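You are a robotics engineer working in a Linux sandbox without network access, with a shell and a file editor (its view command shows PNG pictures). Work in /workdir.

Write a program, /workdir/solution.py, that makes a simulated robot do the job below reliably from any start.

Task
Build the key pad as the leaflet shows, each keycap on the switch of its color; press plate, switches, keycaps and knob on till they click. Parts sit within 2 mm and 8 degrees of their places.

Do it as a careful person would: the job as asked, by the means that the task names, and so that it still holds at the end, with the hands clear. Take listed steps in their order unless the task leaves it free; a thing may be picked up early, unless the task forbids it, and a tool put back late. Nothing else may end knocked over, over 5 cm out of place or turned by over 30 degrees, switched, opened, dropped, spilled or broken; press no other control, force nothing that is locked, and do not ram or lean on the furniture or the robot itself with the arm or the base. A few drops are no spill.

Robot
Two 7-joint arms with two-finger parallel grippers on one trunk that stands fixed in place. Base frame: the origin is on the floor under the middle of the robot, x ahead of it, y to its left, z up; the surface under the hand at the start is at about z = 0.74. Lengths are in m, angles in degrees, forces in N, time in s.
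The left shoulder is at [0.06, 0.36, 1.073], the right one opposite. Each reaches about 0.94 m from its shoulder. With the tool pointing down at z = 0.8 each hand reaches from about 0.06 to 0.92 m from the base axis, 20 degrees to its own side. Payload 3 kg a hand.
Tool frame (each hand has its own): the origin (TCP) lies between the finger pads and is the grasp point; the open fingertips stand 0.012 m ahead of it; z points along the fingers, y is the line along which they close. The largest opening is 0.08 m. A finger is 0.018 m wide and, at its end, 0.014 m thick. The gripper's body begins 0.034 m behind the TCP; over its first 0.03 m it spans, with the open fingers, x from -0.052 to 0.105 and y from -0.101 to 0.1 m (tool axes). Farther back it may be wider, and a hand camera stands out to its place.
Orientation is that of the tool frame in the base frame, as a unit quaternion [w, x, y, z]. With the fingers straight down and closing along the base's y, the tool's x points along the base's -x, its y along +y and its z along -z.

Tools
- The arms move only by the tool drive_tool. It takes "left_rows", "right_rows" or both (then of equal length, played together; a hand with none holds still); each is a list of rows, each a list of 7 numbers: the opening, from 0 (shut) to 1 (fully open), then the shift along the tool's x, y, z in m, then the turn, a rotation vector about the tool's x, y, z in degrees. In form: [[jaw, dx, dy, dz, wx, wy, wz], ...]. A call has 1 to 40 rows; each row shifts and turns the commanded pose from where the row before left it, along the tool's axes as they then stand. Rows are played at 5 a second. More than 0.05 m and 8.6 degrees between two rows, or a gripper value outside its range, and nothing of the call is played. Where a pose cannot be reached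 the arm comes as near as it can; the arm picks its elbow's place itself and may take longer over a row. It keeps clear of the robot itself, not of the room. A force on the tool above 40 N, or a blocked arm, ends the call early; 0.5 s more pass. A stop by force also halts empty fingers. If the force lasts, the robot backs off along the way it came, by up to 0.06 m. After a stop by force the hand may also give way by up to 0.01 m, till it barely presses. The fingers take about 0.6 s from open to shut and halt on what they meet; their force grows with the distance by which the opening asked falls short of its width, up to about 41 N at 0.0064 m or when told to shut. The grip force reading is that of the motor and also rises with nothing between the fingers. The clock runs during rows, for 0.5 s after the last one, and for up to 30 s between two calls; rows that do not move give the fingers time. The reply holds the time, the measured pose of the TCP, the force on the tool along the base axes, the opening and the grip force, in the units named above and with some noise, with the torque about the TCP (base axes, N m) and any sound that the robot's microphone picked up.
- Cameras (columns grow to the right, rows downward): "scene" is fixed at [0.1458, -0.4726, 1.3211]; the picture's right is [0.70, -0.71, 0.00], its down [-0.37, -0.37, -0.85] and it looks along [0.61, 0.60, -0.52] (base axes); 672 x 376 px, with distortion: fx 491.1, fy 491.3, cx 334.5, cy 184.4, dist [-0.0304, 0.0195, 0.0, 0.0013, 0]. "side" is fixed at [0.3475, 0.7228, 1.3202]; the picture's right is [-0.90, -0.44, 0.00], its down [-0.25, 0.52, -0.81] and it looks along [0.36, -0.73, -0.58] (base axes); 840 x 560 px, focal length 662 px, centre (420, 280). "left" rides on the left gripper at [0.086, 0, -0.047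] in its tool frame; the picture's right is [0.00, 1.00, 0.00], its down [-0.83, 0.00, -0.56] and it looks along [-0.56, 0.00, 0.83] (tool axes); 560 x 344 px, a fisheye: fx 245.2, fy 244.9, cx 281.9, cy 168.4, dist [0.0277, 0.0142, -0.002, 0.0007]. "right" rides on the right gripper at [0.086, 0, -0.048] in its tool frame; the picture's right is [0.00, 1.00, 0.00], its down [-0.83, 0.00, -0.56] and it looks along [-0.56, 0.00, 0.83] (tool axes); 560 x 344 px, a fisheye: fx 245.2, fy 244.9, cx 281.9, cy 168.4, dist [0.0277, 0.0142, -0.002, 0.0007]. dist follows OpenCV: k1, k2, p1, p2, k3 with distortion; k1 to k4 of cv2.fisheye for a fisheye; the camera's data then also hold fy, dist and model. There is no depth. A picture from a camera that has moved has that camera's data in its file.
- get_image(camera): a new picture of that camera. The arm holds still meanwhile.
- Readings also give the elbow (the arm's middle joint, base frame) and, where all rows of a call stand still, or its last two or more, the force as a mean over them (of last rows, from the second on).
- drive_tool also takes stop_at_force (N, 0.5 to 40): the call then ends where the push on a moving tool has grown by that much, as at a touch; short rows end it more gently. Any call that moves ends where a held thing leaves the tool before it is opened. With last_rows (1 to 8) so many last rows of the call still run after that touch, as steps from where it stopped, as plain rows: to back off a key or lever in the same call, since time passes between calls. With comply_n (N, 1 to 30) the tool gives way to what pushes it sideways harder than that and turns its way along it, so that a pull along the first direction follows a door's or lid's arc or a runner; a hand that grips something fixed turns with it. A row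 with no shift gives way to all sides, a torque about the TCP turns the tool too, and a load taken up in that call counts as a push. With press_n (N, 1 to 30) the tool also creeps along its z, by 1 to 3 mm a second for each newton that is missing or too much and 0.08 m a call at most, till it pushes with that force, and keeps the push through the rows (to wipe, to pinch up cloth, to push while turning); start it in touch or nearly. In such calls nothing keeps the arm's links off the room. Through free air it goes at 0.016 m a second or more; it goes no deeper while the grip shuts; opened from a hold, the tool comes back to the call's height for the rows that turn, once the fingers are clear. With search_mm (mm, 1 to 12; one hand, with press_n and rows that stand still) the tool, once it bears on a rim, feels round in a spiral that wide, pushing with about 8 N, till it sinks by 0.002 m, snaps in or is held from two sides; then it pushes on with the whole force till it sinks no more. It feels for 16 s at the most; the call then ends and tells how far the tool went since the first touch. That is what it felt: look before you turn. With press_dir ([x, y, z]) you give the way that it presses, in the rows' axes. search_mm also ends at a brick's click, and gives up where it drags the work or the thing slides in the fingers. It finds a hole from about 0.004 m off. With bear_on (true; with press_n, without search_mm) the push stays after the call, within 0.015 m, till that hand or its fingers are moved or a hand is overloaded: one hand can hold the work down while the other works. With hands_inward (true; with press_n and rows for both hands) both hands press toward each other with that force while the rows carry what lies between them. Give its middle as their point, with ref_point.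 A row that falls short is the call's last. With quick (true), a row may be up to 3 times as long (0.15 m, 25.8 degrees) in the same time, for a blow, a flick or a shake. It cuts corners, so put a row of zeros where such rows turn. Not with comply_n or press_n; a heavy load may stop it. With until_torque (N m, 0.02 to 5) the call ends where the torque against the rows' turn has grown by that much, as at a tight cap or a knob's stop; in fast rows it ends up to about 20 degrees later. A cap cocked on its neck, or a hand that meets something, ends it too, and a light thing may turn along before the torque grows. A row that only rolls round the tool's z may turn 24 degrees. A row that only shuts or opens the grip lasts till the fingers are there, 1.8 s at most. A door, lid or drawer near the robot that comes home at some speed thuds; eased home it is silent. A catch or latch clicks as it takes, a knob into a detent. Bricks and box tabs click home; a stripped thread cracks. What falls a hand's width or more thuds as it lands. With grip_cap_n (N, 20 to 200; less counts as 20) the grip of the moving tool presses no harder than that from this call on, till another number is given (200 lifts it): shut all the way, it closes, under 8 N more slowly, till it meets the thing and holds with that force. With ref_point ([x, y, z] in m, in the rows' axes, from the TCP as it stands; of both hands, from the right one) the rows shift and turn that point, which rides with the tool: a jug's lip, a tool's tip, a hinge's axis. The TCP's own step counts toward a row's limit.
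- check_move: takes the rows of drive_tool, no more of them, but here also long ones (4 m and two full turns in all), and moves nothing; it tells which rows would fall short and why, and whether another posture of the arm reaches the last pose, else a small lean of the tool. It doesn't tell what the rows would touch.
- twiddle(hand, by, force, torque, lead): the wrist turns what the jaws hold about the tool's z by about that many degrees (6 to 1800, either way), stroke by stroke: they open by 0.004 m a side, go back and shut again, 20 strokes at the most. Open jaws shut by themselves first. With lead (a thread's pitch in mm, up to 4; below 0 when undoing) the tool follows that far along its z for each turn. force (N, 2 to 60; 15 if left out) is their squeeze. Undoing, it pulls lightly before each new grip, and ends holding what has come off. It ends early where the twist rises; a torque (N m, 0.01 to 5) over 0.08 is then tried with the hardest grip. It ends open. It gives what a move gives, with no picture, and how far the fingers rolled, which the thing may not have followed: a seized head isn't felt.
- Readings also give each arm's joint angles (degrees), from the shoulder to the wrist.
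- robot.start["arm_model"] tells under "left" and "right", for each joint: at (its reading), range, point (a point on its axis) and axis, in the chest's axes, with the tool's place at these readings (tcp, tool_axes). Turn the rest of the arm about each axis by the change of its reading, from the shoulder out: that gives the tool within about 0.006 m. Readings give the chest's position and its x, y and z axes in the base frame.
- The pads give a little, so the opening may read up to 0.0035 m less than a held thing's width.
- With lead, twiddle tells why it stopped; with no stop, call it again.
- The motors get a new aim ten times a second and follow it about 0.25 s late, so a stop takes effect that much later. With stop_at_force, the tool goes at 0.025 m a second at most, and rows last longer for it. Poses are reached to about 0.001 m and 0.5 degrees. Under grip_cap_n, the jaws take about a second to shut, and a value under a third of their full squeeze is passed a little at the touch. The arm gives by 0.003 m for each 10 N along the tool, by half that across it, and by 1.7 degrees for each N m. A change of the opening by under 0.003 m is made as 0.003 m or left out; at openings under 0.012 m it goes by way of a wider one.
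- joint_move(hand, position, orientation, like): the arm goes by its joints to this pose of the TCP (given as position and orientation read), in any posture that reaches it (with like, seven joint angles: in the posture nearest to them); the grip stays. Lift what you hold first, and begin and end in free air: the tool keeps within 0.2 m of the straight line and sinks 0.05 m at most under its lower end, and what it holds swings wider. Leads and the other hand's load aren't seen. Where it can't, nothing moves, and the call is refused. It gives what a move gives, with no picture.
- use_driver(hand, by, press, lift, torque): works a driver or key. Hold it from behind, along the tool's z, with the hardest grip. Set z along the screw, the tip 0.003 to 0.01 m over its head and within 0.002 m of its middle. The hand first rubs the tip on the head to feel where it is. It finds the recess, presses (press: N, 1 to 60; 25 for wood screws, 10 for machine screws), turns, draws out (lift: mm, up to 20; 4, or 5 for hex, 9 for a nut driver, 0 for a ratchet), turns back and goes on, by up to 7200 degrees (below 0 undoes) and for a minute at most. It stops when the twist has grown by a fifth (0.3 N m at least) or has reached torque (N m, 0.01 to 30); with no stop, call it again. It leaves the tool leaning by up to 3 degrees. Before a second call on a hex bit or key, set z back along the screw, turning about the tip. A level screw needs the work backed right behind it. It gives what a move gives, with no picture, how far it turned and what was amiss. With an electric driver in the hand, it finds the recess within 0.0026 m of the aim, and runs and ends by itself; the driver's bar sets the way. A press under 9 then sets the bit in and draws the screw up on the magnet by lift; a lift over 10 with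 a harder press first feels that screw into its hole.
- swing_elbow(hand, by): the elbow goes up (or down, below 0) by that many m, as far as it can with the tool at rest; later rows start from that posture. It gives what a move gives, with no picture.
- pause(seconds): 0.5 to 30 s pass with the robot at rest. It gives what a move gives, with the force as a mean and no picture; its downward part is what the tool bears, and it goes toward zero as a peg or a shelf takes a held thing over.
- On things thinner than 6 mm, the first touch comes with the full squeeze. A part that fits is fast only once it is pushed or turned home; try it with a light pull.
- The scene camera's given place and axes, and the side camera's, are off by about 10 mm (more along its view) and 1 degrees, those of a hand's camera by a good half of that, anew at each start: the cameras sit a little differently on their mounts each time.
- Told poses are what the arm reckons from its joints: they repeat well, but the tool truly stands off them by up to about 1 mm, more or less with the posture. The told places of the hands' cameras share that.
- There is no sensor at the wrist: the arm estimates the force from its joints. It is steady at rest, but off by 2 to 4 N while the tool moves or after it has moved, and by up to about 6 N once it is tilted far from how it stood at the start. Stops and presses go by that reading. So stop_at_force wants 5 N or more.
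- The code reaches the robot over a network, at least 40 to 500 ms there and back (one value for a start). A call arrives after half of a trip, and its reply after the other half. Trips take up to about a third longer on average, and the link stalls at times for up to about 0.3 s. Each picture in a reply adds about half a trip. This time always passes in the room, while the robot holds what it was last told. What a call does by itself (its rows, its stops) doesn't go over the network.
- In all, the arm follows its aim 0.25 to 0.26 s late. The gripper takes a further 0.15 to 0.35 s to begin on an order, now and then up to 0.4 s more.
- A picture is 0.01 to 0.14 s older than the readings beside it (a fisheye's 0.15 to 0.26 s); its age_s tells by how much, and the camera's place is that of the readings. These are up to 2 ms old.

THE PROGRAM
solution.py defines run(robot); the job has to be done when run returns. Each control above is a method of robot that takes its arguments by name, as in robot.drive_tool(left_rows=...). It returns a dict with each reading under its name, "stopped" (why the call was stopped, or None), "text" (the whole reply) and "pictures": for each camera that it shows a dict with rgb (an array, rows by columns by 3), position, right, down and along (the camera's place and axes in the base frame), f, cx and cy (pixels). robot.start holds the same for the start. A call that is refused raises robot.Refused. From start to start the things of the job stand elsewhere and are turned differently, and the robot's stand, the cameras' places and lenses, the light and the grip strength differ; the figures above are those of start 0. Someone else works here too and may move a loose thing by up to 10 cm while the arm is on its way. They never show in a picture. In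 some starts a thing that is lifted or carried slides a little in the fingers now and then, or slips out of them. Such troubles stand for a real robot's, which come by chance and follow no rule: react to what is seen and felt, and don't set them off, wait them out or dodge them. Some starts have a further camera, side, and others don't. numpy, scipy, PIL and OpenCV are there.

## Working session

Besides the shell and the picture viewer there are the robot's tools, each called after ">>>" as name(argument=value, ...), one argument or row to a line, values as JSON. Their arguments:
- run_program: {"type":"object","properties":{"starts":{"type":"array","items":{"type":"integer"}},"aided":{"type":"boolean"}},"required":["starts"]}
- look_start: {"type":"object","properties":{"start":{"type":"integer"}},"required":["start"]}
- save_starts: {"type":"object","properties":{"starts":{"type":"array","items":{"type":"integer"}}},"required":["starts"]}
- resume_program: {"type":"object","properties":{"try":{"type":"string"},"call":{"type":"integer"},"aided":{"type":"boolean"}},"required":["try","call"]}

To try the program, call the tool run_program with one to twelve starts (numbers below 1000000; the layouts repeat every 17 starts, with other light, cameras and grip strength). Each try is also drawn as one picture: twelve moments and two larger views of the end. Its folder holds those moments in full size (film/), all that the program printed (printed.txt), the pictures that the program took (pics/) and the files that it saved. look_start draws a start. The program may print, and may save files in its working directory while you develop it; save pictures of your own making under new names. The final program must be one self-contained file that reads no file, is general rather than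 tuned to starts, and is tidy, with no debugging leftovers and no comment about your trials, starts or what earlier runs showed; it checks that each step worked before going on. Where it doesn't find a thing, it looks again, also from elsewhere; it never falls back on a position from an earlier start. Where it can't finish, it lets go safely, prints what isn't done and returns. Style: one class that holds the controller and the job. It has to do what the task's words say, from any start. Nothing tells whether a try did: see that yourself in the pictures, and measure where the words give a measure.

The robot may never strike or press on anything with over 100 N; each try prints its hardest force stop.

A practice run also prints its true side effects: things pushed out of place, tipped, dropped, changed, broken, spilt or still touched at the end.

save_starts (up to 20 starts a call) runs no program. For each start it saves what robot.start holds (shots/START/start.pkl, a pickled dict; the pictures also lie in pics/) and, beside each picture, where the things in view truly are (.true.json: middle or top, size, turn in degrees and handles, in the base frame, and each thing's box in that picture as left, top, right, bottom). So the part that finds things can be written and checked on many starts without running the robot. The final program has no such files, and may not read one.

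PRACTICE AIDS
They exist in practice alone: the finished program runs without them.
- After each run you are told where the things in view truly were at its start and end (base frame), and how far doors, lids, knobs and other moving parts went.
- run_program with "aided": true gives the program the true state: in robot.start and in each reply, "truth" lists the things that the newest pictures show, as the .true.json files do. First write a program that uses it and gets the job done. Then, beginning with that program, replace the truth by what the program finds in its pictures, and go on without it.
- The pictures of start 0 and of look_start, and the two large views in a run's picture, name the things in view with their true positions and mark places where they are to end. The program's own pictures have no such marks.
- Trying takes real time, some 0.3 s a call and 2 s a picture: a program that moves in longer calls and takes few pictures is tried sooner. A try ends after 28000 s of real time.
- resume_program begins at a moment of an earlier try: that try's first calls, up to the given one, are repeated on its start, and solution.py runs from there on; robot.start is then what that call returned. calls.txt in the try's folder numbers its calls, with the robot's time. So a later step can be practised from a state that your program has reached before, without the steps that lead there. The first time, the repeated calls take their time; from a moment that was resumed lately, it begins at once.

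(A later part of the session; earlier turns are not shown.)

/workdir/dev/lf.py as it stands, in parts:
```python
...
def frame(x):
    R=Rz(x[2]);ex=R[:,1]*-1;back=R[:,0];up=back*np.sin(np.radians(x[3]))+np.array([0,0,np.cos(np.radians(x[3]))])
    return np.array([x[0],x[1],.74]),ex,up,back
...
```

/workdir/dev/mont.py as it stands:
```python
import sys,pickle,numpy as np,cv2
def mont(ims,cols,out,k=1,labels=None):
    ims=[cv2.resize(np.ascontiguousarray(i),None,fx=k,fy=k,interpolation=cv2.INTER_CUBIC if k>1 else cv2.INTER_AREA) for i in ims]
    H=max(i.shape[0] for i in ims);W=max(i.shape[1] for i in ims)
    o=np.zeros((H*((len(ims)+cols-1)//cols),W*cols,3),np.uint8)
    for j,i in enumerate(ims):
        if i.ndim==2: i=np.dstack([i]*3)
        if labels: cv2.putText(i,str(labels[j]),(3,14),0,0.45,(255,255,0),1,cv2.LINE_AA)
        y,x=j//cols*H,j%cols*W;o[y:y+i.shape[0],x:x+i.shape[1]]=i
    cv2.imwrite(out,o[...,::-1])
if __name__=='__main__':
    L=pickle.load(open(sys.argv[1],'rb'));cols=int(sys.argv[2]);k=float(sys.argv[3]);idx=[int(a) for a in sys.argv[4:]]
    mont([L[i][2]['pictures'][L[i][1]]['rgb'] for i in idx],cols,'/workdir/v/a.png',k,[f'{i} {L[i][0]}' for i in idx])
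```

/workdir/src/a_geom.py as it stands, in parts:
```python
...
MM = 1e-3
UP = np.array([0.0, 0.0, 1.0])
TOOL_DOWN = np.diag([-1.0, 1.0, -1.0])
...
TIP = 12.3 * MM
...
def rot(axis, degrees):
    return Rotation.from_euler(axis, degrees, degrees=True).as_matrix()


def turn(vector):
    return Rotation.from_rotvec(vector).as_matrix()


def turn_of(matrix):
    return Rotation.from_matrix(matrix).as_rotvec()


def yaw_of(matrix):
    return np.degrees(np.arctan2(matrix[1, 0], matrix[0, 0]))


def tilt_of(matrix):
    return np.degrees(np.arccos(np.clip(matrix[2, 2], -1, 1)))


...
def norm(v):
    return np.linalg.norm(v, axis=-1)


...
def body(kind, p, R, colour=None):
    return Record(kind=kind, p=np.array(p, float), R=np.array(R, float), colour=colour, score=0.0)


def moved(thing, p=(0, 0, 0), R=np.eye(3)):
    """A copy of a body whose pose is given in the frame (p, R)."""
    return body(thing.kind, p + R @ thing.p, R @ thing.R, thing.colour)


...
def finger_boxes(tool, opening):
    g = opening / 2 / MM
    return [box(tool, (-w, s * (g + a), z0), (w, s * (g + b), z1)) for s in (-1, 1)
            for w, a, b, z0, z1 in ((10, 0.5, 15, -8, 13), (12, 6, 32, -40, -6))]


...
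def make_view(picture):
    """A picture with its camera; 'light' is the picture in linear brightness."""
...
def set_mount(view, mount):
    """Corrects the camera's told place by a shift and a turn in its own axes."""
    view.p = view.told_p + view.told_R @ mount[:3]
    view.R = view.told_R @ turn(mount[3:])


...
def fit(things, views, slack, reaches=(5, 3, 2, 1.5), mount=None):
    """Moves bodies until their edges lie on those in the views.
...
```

View /workdir/v/b.png

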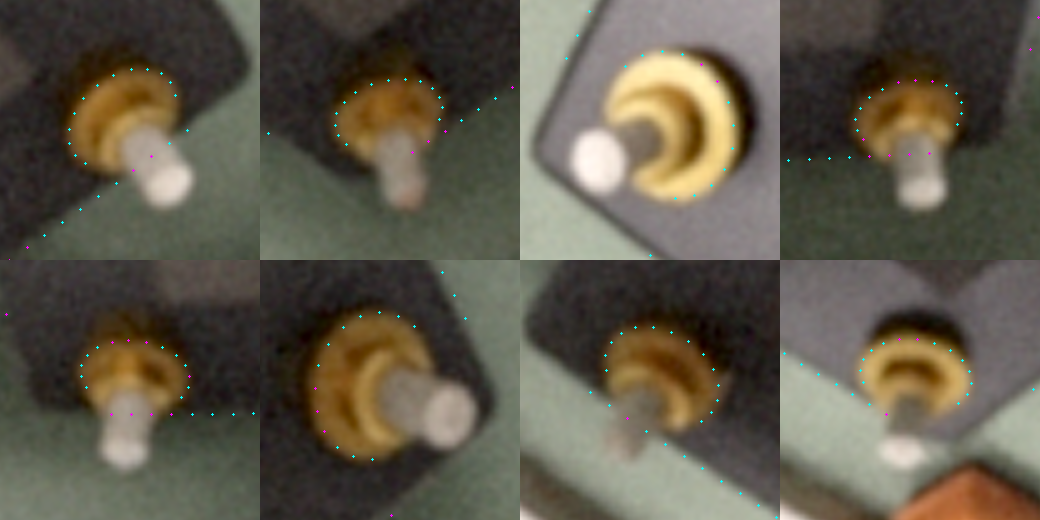

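```bash
cd /workdir; sed -i 's/^BASE_SHAPE = .*/BASE_SHAPE = [146.0, 73.9, 14.5, 5.7, 11.3, 17.8]/' src/a_geom.py
cat > dev/x_base.py <<'E'
import pickle
np.set_printoptions(suppress=True,linewidth=170,precision=2)
def tbody(t):
    n=t['name'];p=np.array(t['centre'],float);R=rot('z',t['yaw'])
    if n=='switch plate': p[2]=t['foot_top_z'][1];return body('plate',p,R)
    if n=='pad circuit board': p[2]-=.0098;return body('board',p,R)
    p[2]=t['foot_top_z'][0]
    if n=='pad base': return body('base',p,R)
    if n=='volume knob': return body('knob',p,R)
    return body(n.split()[1],p,R,n.split()[0])
def down(yaw): return rot('z',yaw)@TOOL_DOWN
class X:
    def __init__(s,robot,h,mount=None):
        s.r=robot;s.h=h;s.last=robot.start;s.log=[];s.truth={};s.note(robot.start)
        s.aim=s.tool();s.jaw=min(1,s.last[h+'_gripper_width']/.08) if s.last[h+'_gripper_force']<10 else 0
        s.mount=np.zeros(6) if mount is None else np.array(mount);s.bias=np.zeros(3)
    def note(s,r):
        s.last=r
        for t in r.get('truth',[]) or []: s.truth[t['name']]=t
        return r
    def tool(s):
        q=s.last[s.h+'_orientation'];return body('tool',s.last[s.h+'_position'],Rotation.from_quat([q[1],q[2],q[3],q[0]]).as_matrix())
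    def width(s): return s.last[s.h+'_gripper_width']
    def say(s,tag):
        r=s.last;h=s.h;t=s.tool()
        extra=[l for l in r['text'].split('\n') if not l.startswith(('left','right','chest','t:','truth'))]
        print(f"{tag:10s} t{r['t']} p",t.p*1e3,'err',(t.p-s.aim.p)*1e3,np.degrees(turn_of(t.R@s.aim.R.T)),'F',r.get(h+'_mean force',r[h+'_ft_force']),'w',r[h+'_gripper_width'],r[h+'_gripper_force'],[e[:150] for e in extra] or '')
    def go(s,p=None,R=None,jaw=None,step=.03,still=1,tag=None,**kw):
        p0,R0=s.aim.p,s.aim.R
        p=p0 if p is None else np.array(p,float);R=R0 if R is None else R
        if jaw is not None: s.jaw=jaw
        w=turn_of(R0.T@R);n=max(1,int(np.ceil(max(norm(p-p0)/step,np.degrees(norm(w))/8))))
        rows=[[s.jaw,*map(float,(R0@turn(w*i/n)).T@(p-p0)/n),*map(float,np.degrees(w)/n)] for i in range(n)]+[[s.jaw,0,0,0,0,0,0]]*still
        for i in range(0,len(rows),40): r=s.note(s.r.drive_tool(**{s.h+'_rows':rows[i:i+40]},**kw))
        s.aim=body('tool',p,R)
        if tag: s.say(tag)
        if r['stopped'] or 'press_n' in kw: s.aim.p=np.r_[s.aim.p[:2],s.tool().p[2]-s.force()/2450*('press_n' in kw)]
        return r
    def force(s): return s.last.get(s.h+'_mean force',s.last[s.h+'_ft_force'])[2]
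    def fine(s,goal,heights,tag='fine'):
        for z in heights:
            s.go(goal.p+UP*z-s.bias,turn(-getattr(s,'rb',np.zeros(3)))@goal.R,step=.004,still=1)
            t=s.tool();s.bias=t.p-s.aim.p;s.rb=turn_of(t.R@s.aim.R.T)
            print(tag,z,'miss',(t.p-goal.p-UP*z)*1e3,np.degrees(turn_of(t.R@goal.R.T)),'F',s.last[s.h+'_ft_force'])
    def look(s,tag=''):
        r=s.note(s.r.get_image(camera=s.h));s.log.append((tag,s.h,r))
        v=make_view(r['pictures'][s.h]);set_mount(v,s.mount);v.tool=s.tool();v.blocks=finger_boxes(v.tool,s.width());return v
    def view(s,c,hh,yaw,o=.03,tag='',tilt=np.eye(3)):
        s.go(np.array(c)+UP*hh+rot('z',yaw)@[o,0,0],down(yaw)@tilt);return s.look(tag)
    def save(s): pickle.dump(s.log,open('log.pkl','wb'))
    def show(s,b,tag=''): print('  ',tag,b.kind,b.p*1e3,'yaw %.2f tilt %.2f score %.2f'%(yaw_of(b.R),tilt_of(b.R),b.score))
def rel(thing,frame): return body(thing.kind,(thing.p-frame.p)@frame.R,frame.R.T@thing.R,thing.colour)
def tool_for(held,p,R):
    Rt=R@held.R.T;return body('tool',p-Rt@held.p,Rt)
E
cat > dev/x3.py <<'E'
def run(robot):
    x=X(robot,'left',[-4.899e-3,-1.869e-3,5.58e-3,*np.radians([-0.304,0.303,-0.637])])
    try: go(x)
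    finally: x.save()
def go(x):
    def locate(name,yaw,slack):
        b=tbody(x.truth[name]);x.view(b.p,.09,yaw,.02,name);b=tbody(x.truth[name])
        V=[x.view(b.p,.06,yaw,.03,name)]
        b=tbody(x.truth[name]);V+=[x.view(b.p,.05,yaw+25,.02,name)]
        fit([b],V,slack);x.show(b);return b
    base=locate('pad base',-87,(3,3,1,0,0,3))
    for name,deep,seat in (('pad circuit board',4.2,19.8),('switch plate',4.2,25)):
        b=locate(name,-92,(3,3,3,3,3,3))
        g=body('tool',b.p+UP*(TIP-deep*MM),b.R@TOOL_DOWN)
        x.go(g.p+UP*.03,g.R,jaw=.9);x.fine(g,(.006,0))
        x.go(jaw=0,still=3,tag='grip');v=x.look('grip')
        c=moved(b);fit([c],[v],(3,3,2,3,3,3));x.show(rel(c,v.tool),'held')
        x.go(x.aim.p+UP*.05,step=.015,tag='lift');v=x.look('lift')
        held=rel(b,g);c=moved(held,v.tool.p,v.tool.R);fit([c],[v],(3,3,2,3,3,3));held=rel(c,v.tool);x.show(held,'held')
        goal=tool_for(held,base.p+UP*seat*MM,base.R)
        x.go(goal.p+UP*.045,goal.R);x.fine(goal,(.018,.014));v=x.look('over')
        c=moved(held,v.tool.p,v.tool.R);fit([c],[v],(3,3,2,3,3,3));held=rel(c,v.tool);x.show(held,'held')
        goal=tool_for(held,base.p+UP*seat*MM,base.R)
        x.fine(goal,(.012,.010,.008,.006));x.look('near')
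        x.go(x.aim.p-UP*.01,step=.001,stop_at_force=5,tag='touch');print('above seat',(x.tool().p-goal.p)*1e3);x.look('touch')
        for k in range(3 if 'board' in name else 9):
            x.go(x.aim.p-UP*.0015,still=2,tag='push');print('above seat',(x.tool().p-goal.p)*1e3)
        x.look('pushed')
        x.go(x.tool().p-x.bias,still=1);x.go(jaw=.85,still=3,tag='open');x.go(x.aim.p+UP*.04,step=.01)
        v=x.view(base.p+UP*.02,.05,-87,.03,'after');c=body(b.kind,base.p+UP*seat*MM,base.R);fit([c],[v],(3,3,3,3,3,3));x.show(rel(c,base),'on base')
        print(x.truth[name],x.truth['pad base'])
        x.go(x.aim.p+UP*.03,jaw=1)
E
cat src/a_geom.py dev/x_base.py dev/x3.py > solution.py
```

```text
(no output)
```

>>> run_program(
  starts=[3],
  aided=true,
)

```text
start 3: the program crashed; ended at 3 s after 2 calls; force stops 0; side effects: none; picture: runs/005_start3/film.png
truly, at the start (base frame, m): pad base middle [0.72, 0.118, 0.754], turned -87.0 degrees; pad circuit board middle [0.746, 0.308, 0.768], turned -92.0 degrees; switch plate middle [0.651, 0.312, 0.757], turned -92.0 degrees; red switch middle [0.607, -0.064, 0.752], turned 87.0 degrees; yellow switch middle [0.615, -0.125, 0.752], turned -90.0 degrees; blue switch middle [0.658, -0.161, 0.752], turned -8.0 degrees; green switch middle [0.646, -0.045, 0.752], turned -38.0 degrees; orange switch middle [0.684, 0.009, 0.748], turned 90.0 degrees; purple switch middle [0.615, -0.081, 0.752], turned -90.0 degrees; red keycap middle [0.608, -0.156, 0.749], turned -7.0 degrees; yellow keycap middle [0.685, -0.082, 0.749], turned 14.0 degrees; blue keycap middle [0.739, -0.026, 0.749], turned 11.0 degrees; green keycap middle [0.722, -0.096, 0.749], turned 85.0 degrees; orange keycap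 middle [0.677, -0.126, 0.749], turned -29.0 degrees; purple keycap middle [0.68, -0.045, 0.749], turned -165.0 degrees; volume knob middle [0.733, -0.162, 0.752], turned 115.0 degrees
truly, at the end (base frame, m): pad base middle [0.72, 0.118, 0.754], turned -87.0 degrees; pad circuit board middle [0.746, 0.308, 0.768], turned -92.0 degrees; switch plate middle [0.651, 0.312, 0.757], turned -92.0 degrees; red switch middle [0.607, -0.064, 0.752], turned 87.0 degrees; yellow switch middle [0.615, -0.125, 0.752], turned -90.0 degrees; blue switch middle [0.658, -0.161, 0.752], turned -8.0 degrees; green switch middle [0.646, -0.045, 0.752], turned -38.0 degrees; orange switch middle [0.684, 0.009, 0.748], turned 90.0 degrees; purple switch middle [0.615, -0.081, 0.752], turned -90.0 degrees; red keycap middle [0.608, -0.156, 0.749], turned -7.0 degrees; yellow keycap middle [0.685, -0.082, 0.749], turned 14.0 degrees; blue keycap middle [0.739, -0.026, 0.749], turned 11.0 degrees; green keycap middle [0.722, -0.096, 0.749], turned 85.0 degrees; orange keycap middle [0.677, -0.126, 0.749], turned -29.0 degrees; purple keycap middle [0.68, -0.045, 0.749], turned -165.0 degrees; volume knob middle [0.733, -0.162, 0.752], turned 115.0 degrees
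Traceback (most recent call last):
  File "solution.py", line 401, in run
    try: go(x)
         ~~^^^
  File "solution.py", line 409, in go
    base=locate('pad base',-87,(3,3,1,0,0,3))
  File "solution.py", line 405, in locate
    b=tbody(x.truth[name]);x.view(b.p,.09,yaw,.02,name);b=tbody(x.truth[name])
                           ~~~~~~^^^^^^^^^^^^^^^^^^^^^^
  File "solution.py", line 393, in view
    s.go(np.array(c)+UP*hh+rot('z',yaw)@[o,0,0],down(yaw)@tilt);return s.look(tag)
                                                                       ~~~~~~^^^^^
  File "solution.py", line 391, in look
    v=make_view(r['pictures'][s.h]);set_mount(v,s.mount);v.tool=s.tool();v.blocks=finger_boxes(v.tool,s.width());return v
                                                                ~~~~~~^^
  File "solution.py", line 366, in tool
    q=s.last[s.h+'_orientation'];return body('tool',s.last[s.h+'_position'],Rotation.from_quat([q[1],q[2],q[3],q[0]]).as_matrix())
      ~~~~~~^^^^^^^^^^^^^^^^^^^^
KeyError: 'left_orientation'
```

```bash
cd /workdir; d=$(ls -d runs/* | tail -1); echo $d; head -c 7000 $d/printed.txt | cut -c1-250 | head -48
```

```text
runs/005_start3
Traceback (most recent call last):
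  File "solution.py", line 401, in run
    try: go(x)
         ~~^^^
  File "solution.py", line 409, in go
    base=locate('pad base',-87,(3,3,1,0,0,3))
  File "solution.py", line 405, in locate
    b=tbody(x.truth[name]);x.view(b.p,.09,yaw,.02,name);b=tbody(x.truth[name])
                           ~~~~~~^^^^^^^^^^^^^^^^^^^^^^
  File "solution.py", line 393, in view
    s.go(np.array(c)+UP*hh+rot('z',yaw)@[o,0,0],down(yaw)@tilt);return s.look(tag)
                                                                       ~~~~~~^^^^^
  File "solution.py", line 391, in look
    v=make_view(r['pictures'][s.h]);set_mount(v,s.mount);v.tool=s.tool();v.blocks=finger_boxes(v.tool,s.width());return v
                                                                ~~~~~~^^
  File "solution.py", line 366, in tool
    q=s.last[s.h+'_orientation'];return body('tool',s.last[s.h+'_position'],Rotation.from_quat([q[1],q[2],q[3],q[0]]).as_matrix())
      ~~~~~~^^^^^^^^^^^^^^^^^^^^
KeyError: 'left_orientation'
```

```bash
cd /workdir && ls && cat src/a_geom.py
```

```text
dev
pics
runs
shots
solution.py
src
start0
v
"""Builds the key pad: circuit board, plate, six switches, six keycaps and the knob.

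Lengths are in metres; angles are in degrees unless they are parts of a rotation vector.
A body's frame has z up and its origin in the middle of its underside; for the board and
the plate it lies in the top face, with x toward the knob.
"""
from types import SimpleNamespace as Record

import cv2
import numpy as np
from scipy.spatial.transform import Rotation

MM = 1e-3
UP = np.array([0.0, 0.0, 1.0])
TOOL_DOWN = np.diag([-1.0, 1.0, -1.0])

# The kit.
KEYS = np.array([[x, y, 0] for y in (15, -15) for x in (-39, -13, 13)]) * MM
SHAFT = np.array([46, 0, 0]) * MM
POSTS = np.array([[x, y, 0] for x in (-59, 59) for y in (-22, 22)]) * MM
# Stacked tapers: (width at the foot, width at the top, z of the foot, z of the top), in mm.
TAPERS = {"switch": [(15.6, 15.6, 5.0, 6.0), (14.8, 12.4, 6.0, 11.0)],
          "keycap": [(18.0, 18.0, 0.0, 5.0), (18.0, 14.5, 5.0, 9.9)]}
BASE_SHAPE = [146.0, 73.9, 14.5, 5.7, 11.3, 17.8]
KNOB_SHAPE = [10.3, 16.0, 10.4]

# The gripper.
TIP = 12.3 * MM


# ---------------------------------------------------------------------------- geometry

def rot(axis, degrees):
    return Rotation.from_euler(axis, degrees, degrees=True).as_matrix()


def turn(vector):
    return Rotation.from_rotvec(vector).as_matrix()


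def turn_of(matrix):
    return Rotation.from_matrix(matrix).as_rotvec()


def yaw_of(matrix):
    return np.degrees(np.arctan2(matrix[1, 0], matrix[0, 0]))


def tilt_of(matrix):
    return np.degrees(np.arccos(np.clip(matrix[2, 2], -1, 1)))


def wrap(degrees, period=360):
    return (degrees + period / 2) % period - period / 2


def norm(v):
    return np.linalg.norm(v, axis=-1)


def unit(v):
    return v / (norm(v)[..., None] + 1e-12)


def body(kind, p, R, colour=None):
    return Record(kind=kind, p=np.array(p, float), R=np.array(R, float), colour=colour, score=0.0)


def moved(thing, p=(0, 0, 0), R=np.eye(3)):
    """A copy of a body whose pose is given in the frame (p, R)."""
    return body(thing.kind, p + R @ thing.p, R @ thing.R, thing.colour)


def box(frame, low, high):
    """A box given by two corners (mm) in a frame: its middle, its axes and its half sizes."""
    low, high = np.array(low) * MM, np.array(high) * MM
    return frame.p + frame.R @ ((low + high) / 2), frame.R, np.abs(high - low) / 2


def hidden(eye, points, boxes):
    """Which points the boxes hide from the eye."""
    out = np.zeros(len(points), bool)
    for middle, R, half in boxes:
        start, way = (eye - middle) @ R, (points - eye) @ R + 1e-12
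        a, b = (-half - start) / way, (half - start) / way
        enter, leave = np.minimum(a, b).max(1), np.maximum(a, b).min(1)
        out |= (enter < leave) & (enter < 1) & (leave > 0)
    return out


def finger_boxes(tool, opening):
    g = opening / 2 / MM
    return [box(tool, (-w, s * (g + a), z0), (w, s * (g + b), z1)) for s in (-1, 1)
            for w, a, b, z0, z1 in ((10, 0.5, 15, -8, 13), (12, 6, 32, -40, -6))]


# ---------------------------------------------------------------------------- cameras

def make_view(picture):
    """A picture with its camera; 'light' is the picture in linear brightness."""
    u, _, vt = np.linalg.svd(np.array([picture["right"], picture["down"], picture["along"]], float).T)
    rgb = np.asarray(picture["rgb"], np.float32) / 255
    view = Record(told_p=np.array(picture["position"], float), told_R=u @ vt, rgb=rgb,
                  f=np.array([picture["f"], picture.get("fy", picture["f"])]),
                  c=np.array([picture["cx"], picture["cy"]]),
                  k=np.array(picture.get("dist", np.zeros(5)), float),
                  fisheye=picture.get("model") == "fisheye",
                  light=cv2.GaussianBlur(rgb ** 2.2, (0, 0), 0.6), blocks=[])
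    set_mount(view, np.zeros(6))
    return view


def set_mount(view, mount):
    """Corrects the camera's told place by a shift and a turn in its own axes."""
    view.p = view.told_p + view.told_R @ mount[:3]
    view.R = view.told_R @ turn(mount[3:])


def project(view, points):
    q = (np.asarray(points) - view.p) @ view.R
    k = view.k
    if view.fisheye:
        r = np.hypot(q[..., 0], q[..., 1]) + 1e-12
        t = np.arctan2(r, q[..., 2])
        s = t * t
        flat = q[..., :2] * (t * (1 + s * (k[0] + s * (k[1] + s * (k[2] + s * k[3])))) / r)[..., None]
    else:
        depth = np.maximum(q[..., 2], 1e-3)
        x, y = np.clip(q[..., 0] / depth, -2, 2), np.clip(q[..., 1] / depth, -2, 2)
        s = x * x + y * y
        g = np.maximum(1 + s * (k[0] + s * (k[1] + s * k[4])), 0.8)
        flat = np.stack([x * g + 2 * k[2] * x * y + k[3] * (s + 2 * x * x),
                         y * g + k[2] * (s + 2 * y * y) + 2 * k[3] * x * y], -1)
    return flat * view.f + view.c


def in_picture(view, uv, margin=4):
    rows, cols = view.rgb.shape[:2]
    ok = (uv[..., 0] > margin) & (uv[..., 0] < cols - margin) & (uv[..., 1] > margin) & (uv[..., 1] < rows - margin)
    if view.fisheye:
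        ok &= norm((uv - view.c) / view.f) < 1.12 - margin / view.f[0]
    return ok


def sample(image, uv):
    """The image's values at an array of pixel positions, rows by columns by 2."""
    return cv2.remap(image, uv.astype(np.float32), None, cv2.INTER_CUBIC, borderMode=cv2.BORDER_REPLICATE)


# ---------------------------------------------------------------------------- fitting edges

def square(middle, width, depth, z, count, share=0.7):
    """Points along the sides of a level rectangle (mm), with their outward normals."""
    points, normals = [], []
    for n, a, b in (((1, 0), width, depth), ((-1, 0), width, depth), ((0, 1), depth, width), ((0, -1), depth, width)):
        along = np.linspace(-share, share, count)[:, None] * b / 2 * np.array([-n[1], n[0], 0])
        points.append(middle + (along + np.array([n[0] * a / 2, n[1] * a / 2, z])) * MM)
        normals.append(np.tile([n[0], n[1], 0.0], (count, 1)))
    return np.vstack(points), np.vstack(normals)


def ring(middle, radius, z, count):
    a = np.arange(count) * 2 * np.pi / count
    normals = np.c_[np.cos(a), np.sin(a), 0 * a]
    return middle + (radius * normals + z * UP) * MM, normals


def join(pieces):
    return tuple(np.concatenate(column) for column in zip(*pieces))


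def level_edges(points, normals, keep=slice(None)):
    """Level edges as (points, tangents, the way out of the body)."""
    return points[keep], np.cross(UP, normals)[keep], normals[keep]


def taper_outline(eye, foot, top, z0, z1, count=7):
    """The edges of a square taper that lie on its outline as seen from the eye."""
    signs = np.array([[1, -1], [1, 1], [-1, 1], [-1, -1]]) / 2
    low, high = np.c_[signs * foot, [z0] * 4] * MM, np.c_[signs * top, [z1] * 4] * MM
    sides = unit(np.cross(np.roll(low, -1, 0) - low, high - low))
    edges = []
    for i in range(4):
        j = (i + 1) % 4
        edges += [(low[i], low[j], sides[i], -UP), (high[i], high[j], sides[i], UP),
                  (low[j], high[j], sides[i], sides[j])]
    pieces = [(np.zeros((0, 3)),) * 3]
    for a, b, n1, n2 in edges:
        if (n1 @ (eye - a) > 0) != (n2 @ (eye - a) > 0) and norm(b - a) > 2.5 * MM:
            steps = np.linspace(0.15, 0.85, count) if norm(b - a) > 9 * MM else np.linspace(0.3, 0.7, 3)
            points = a + steps[:, None] * (b - a)
            pieces.append((points, np.tile(unit(b - a), (len(steps), 1)), np.tile(n1 + n2, (len(steps), 1))))
    return join(pieces), np.vstack([low, high])


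def edges_of(thing, view):
    """The edges of a body that a view shows well, by cue: {cue: (points, tangents, ways out)}."""
    eye = (view.p - thing.p) @ thing.R

    def away(points, normals):
        return ((eye - points) * normals).sum(1) < 0

    if thing.kind == "plate":
        holes = [square(k, 14.3, 14.3, 0, 4, 0.6) for k in KEYS] + [square(SHAFT, 14.7, 14.7, 0, 4, 0.6)]
        points, normals = join([square(0 * UP, 132, 58, 0, 20, 0.9)] + [(p, -n) for p, n in holes])
        return {"bright": level_edges(points, normals, away(points, normals))}
    if thing.kind == "board":
        middles = KEYS * [0.996, 0.994, 0] - [0.15 * MM, 0, 0]
        return {"line": level_edges(*join([square(k, 11.93, 11.93, 0, 4, 0.6) for k in middles]))}
    if thing.kind == "base":
        length, width, height, fillet, flange, level = BASE_SHAPE
        points, normals = square(0 * UP, length - 2 * fillet, width - 2 * fillet, height - fillet, 24, 0.85)
        beyond = away(points, normals)
        graze = np.cross(np.cross(UP, normals), points - eye)
        points = points + unit(graze) * np.sign((graze * normals).sum(1))[:, None] * fillet * MM
        rings, out = join([ring(post, flange / 2, level, 20) for post in POSTS])
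        behind = (unit((rings - eye) * [1, 1, 0]) * out).sum(1) > 0.6
        return {"dark": level_edges(points, normals, beyond),
                "brass": level_edges(rings, out, ~behind)}
    if thing.kind == "knob":
        radius, height, side = KNOB_SHAPE
        rim = level_edges(*ring(0 * UP, radius, height, 40))
        rim = tuple(column[away(rim[0], rim[2])] for column in rim)
        pieces, reach = [rim], np.hypot(*eye[:2])
        if reach > 2 * side * MM:
            for sign in (-1, 1):
                a = np.arctan2(eye[1], eye[0]) + sign * np.arccos(side * MM / reach)
                out = np.tile([np.cos(a), np.sin(a), 0], (6, 1))
                pieces.append(((out * side + np.outer(np.linspace(4, 14, 6), UP)) * MM, np.tile(UP, (6, 1)), out))
        return {"any": join(pieces)}
    outlines = [taper_outline(eye, *taper) for taper in TAPERS[thing.kind]]
    hulls = [cv2.convexHull(project(view, corners @ thing.R.T + thing.p).astype(np.float32)) for _, corners in outlines]
    pieces = []
    for (edges, _), other in zip(outlines, hulls[::-1]):
        uv = project(view, edges[0] @ thing.R.T + thing.p)
        keep = np.array([cv2.pointPolygonTest(other, (float(u), float(v)), True) < 0.1 for u, v in uv], bool)
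        if thing.kind == "switch":
            keep &= ~hidden(eye, edges[0], [(13.2 * MM * UP, np.eye(3), np.array([3.2, 3.2, 2.8]) * MM)])
        pieces.append(tuple(column[keep] for column in edges))
    return {"colour": join(pieces)}


def inner_colour(thing, view):
    """The colour that a switch or keycap has in a view, as a unit vector."""
    z = TAPERS[thing.kind][-1][3]
    points = np.vstack([ring(0 * UP, 4.5, z, 12)[0], ring(0 * UP, 4.5, z - 4, 12)[0]])
    colours = sample(view.light, project(view, points @ thing.R.T + thing.p)[None])[0]
    return unit(np.median(unit(np.maximum(colours, 1e-5)), 0))


def find_edges(view, uv, normals, cue, reach, colour=None):
    """Searches along each normal for the edge; gives its offset (px) and how clear it is (0 to 1)."""
    steps = np.arange(-reach - 2.5, reach + 2.51, 0.25)
    across = np.c_[-normals[:, 1], normals[:, 0]][:, None]
    line = uv[:, None] + steps[None, :, None] * normals[:, None]
    light = np.maximum(sum(sample(view.light, line + o * across) for o in (-0.9, 0, 0.9)) / 3, 0)
    if cue == "colour" and reach <= 2:
        value = np.einsum("nsc,nc->ns", light, unit(light[:, 2:9].mean(1) - light[:, -9:-2].mean(1)))
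    elif cue in ("colour", "brass"):
        light = np.sqrt(light)
        colour = unit(np.sqrt([1.0, 0.45, 0.06] if cue == "brass" else colour))
        outside = unit(light[:, -5:].mean(1) + 0.05)
        apart = colour - outside * (outside @ colour)[:, None]
        value = np.einsum("nsc,nc->ns", light, apart / np.maximum(norm(apart), 0.15)[:, None])
    else:
        value = light.mean(2)
    if cue == "line":
        strength = value[:, 10:-10] - (value[:, :-20] + value[:, 20:]) / 2
    else:
        strength = (value[:, :-8] - value[:, 8:])[:, 6:-6]
        strength = {"dark": -strength, "any": np.abs(strength)}.get(cue, strength)
    offsets, rows = steps[10:-10], np.arange(len(uv))
    best = np.clip((strength * (1 - 0.4 * (offsets / reach) ** 2)).argmax(1), 1, len(offsets) - 2)
    for _ in range(3):
        best = np.clip(best + (strength[rows, best + 1] > strength[rows, best]).astype(int)
                       - (strength[rows, best - 1] > strength[rows, best]), 1, len(offsets) - 2)
    a, b, c = (strength[rows, best + d] for d in (-1, 0, 1))
    shift = np.clip(0.5 * (a - c) / np.minimum(a - 2 * b + c, -1e-9), -1, 1)
    level = light.mean(2)[rows, best + 10]
    clear = np.clip(b / ({"any": 0.12, "colour": 0.2, "brass": 0.2}.get(cue, 0.3) * level + 0.003) - 0.15, 0, 1)
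    return offsets[best] + 0.25 * shift, clear * (b >= np.maximum(a, c))


def observe(thing, view, reach):
    """Matches a body's edges in a view: (points of the body, normals, pixels, weights)."""
    pieces = [(np.zeros((0, 3)), np.zeros((0, 2)), np.zeros((0, 2)), np.zeros(0))]
    for cue, (points, tangents, ways) in edges_of(thing, view).items():
        world = points @ thing.R.T + thing.p
        uv = project(view, world)
        keep = in_picture(view, uv) & ~hidden(view.p, world, view.blocks)
        if not keep.any():
            continue
        points, world, uv = points[keep], world[keep], uv[keep]
        tangents = project(view, world + tangents[keep] @ thing.R.T * 1e-4) - uv
        normals = unit(np.c_[tangents[:, 1], -tangents[:, 0]])
        normals *= np.sign(((project(view, world + ways[keep] @ thing.R.T * 1e-4) - uv) * normals).sum(1))[:, None]
        colour = inner_colour(thing, view) if cue == "colour" else None
        offsets, clear = find_edges(view, uv, normals, cue, reach, colour)
        pieces.append((points, normals, uv + offsets[:, None] * normals, clear))
    return join(pieces)


def fit(things, views, slack, reaches=(5, 3, 2, 1.5), mount=None):
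    """Moves bodies until their edges lie on those in the views.

    slack says how far the first poses may be off: x, y, z in mm, then degrees about these
    axes. A mount that is given is refined along with the poses. Each body gets a score:
    the share of its visible edges that were found where they belong.
    """
    size = 6 * len(things) + 6
    sigma = np.r_[np.tile(np.r_[np.array(slack[:3]) * MM, np.radians(slack[3:])], len(things)),
                  np.r_[[8 * MM] * 3, [0.015] * 3] * (mount is not None)] + 1e-7
    total = np.zeros(size)
    if mount is not None:
        total[-6:] = mount
    for reach in reaches:
        matches = [(i, view, observe(thing, view, reach)) for i, thing in enumerate(things) for view in views]
        for _ in range(4):
            hessian, slope = np.diag(sigma ** -2), total / sigma ** 2
            found, seen = np.zeros(len(things)), np.zeros(len(things))
            for i, view, (points, normals, pixels, clear) in matches:
                arms = points @ things[i].R.T
                world = arms + things[i].p
                uv = project(view, world)
                error = ((uv - pixels) * normals).sum(1)
                pull = np.stack([((project(view, world + 1e-5 * e) - uv) * normals).sum(1) for e in np.eye(3)], 1) * 1e5
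                rows = np.zeros((len(error), size))
                rows[:, 6 * i:6 * i + 6] = np.c_[pull, np.cross(arms, pull)]
                rows[:, -6:] = -np.c_[pull @ view.told_R, np.cross(world - view.p, pull) @ view.R]
                weight = clear / (1 + (error / (0.3 * reach)) ** 2) / (0.35 * reach) ** 2
                hessian += rows.T @ (rows * weight[:, None])
                slope += rows.T @ (weight * error)
                found[i] += ((np.abs(error) < 0.8) & (clear > 0.2)).sum()
                seen[i] += len(error)
            step = -sigma * np.linalg.solve(hessian * np.outer(sigma, sigma), slope * sigma)
            total += step
            for i, thing in enumerate(things):
                thing.p = thing.p + step[6 * i:6 * i + 3]
                thing.R = turn(step[6 * i + 3:6 * i + 6]) @ thing.R
                thing.score, thing.edges = found[i] / max(seen[i], 8), int(found[i])
            if mount is not None:
                mount[:] = total[-6:]
                for view in views:
                    set_mount(view, mount)
```

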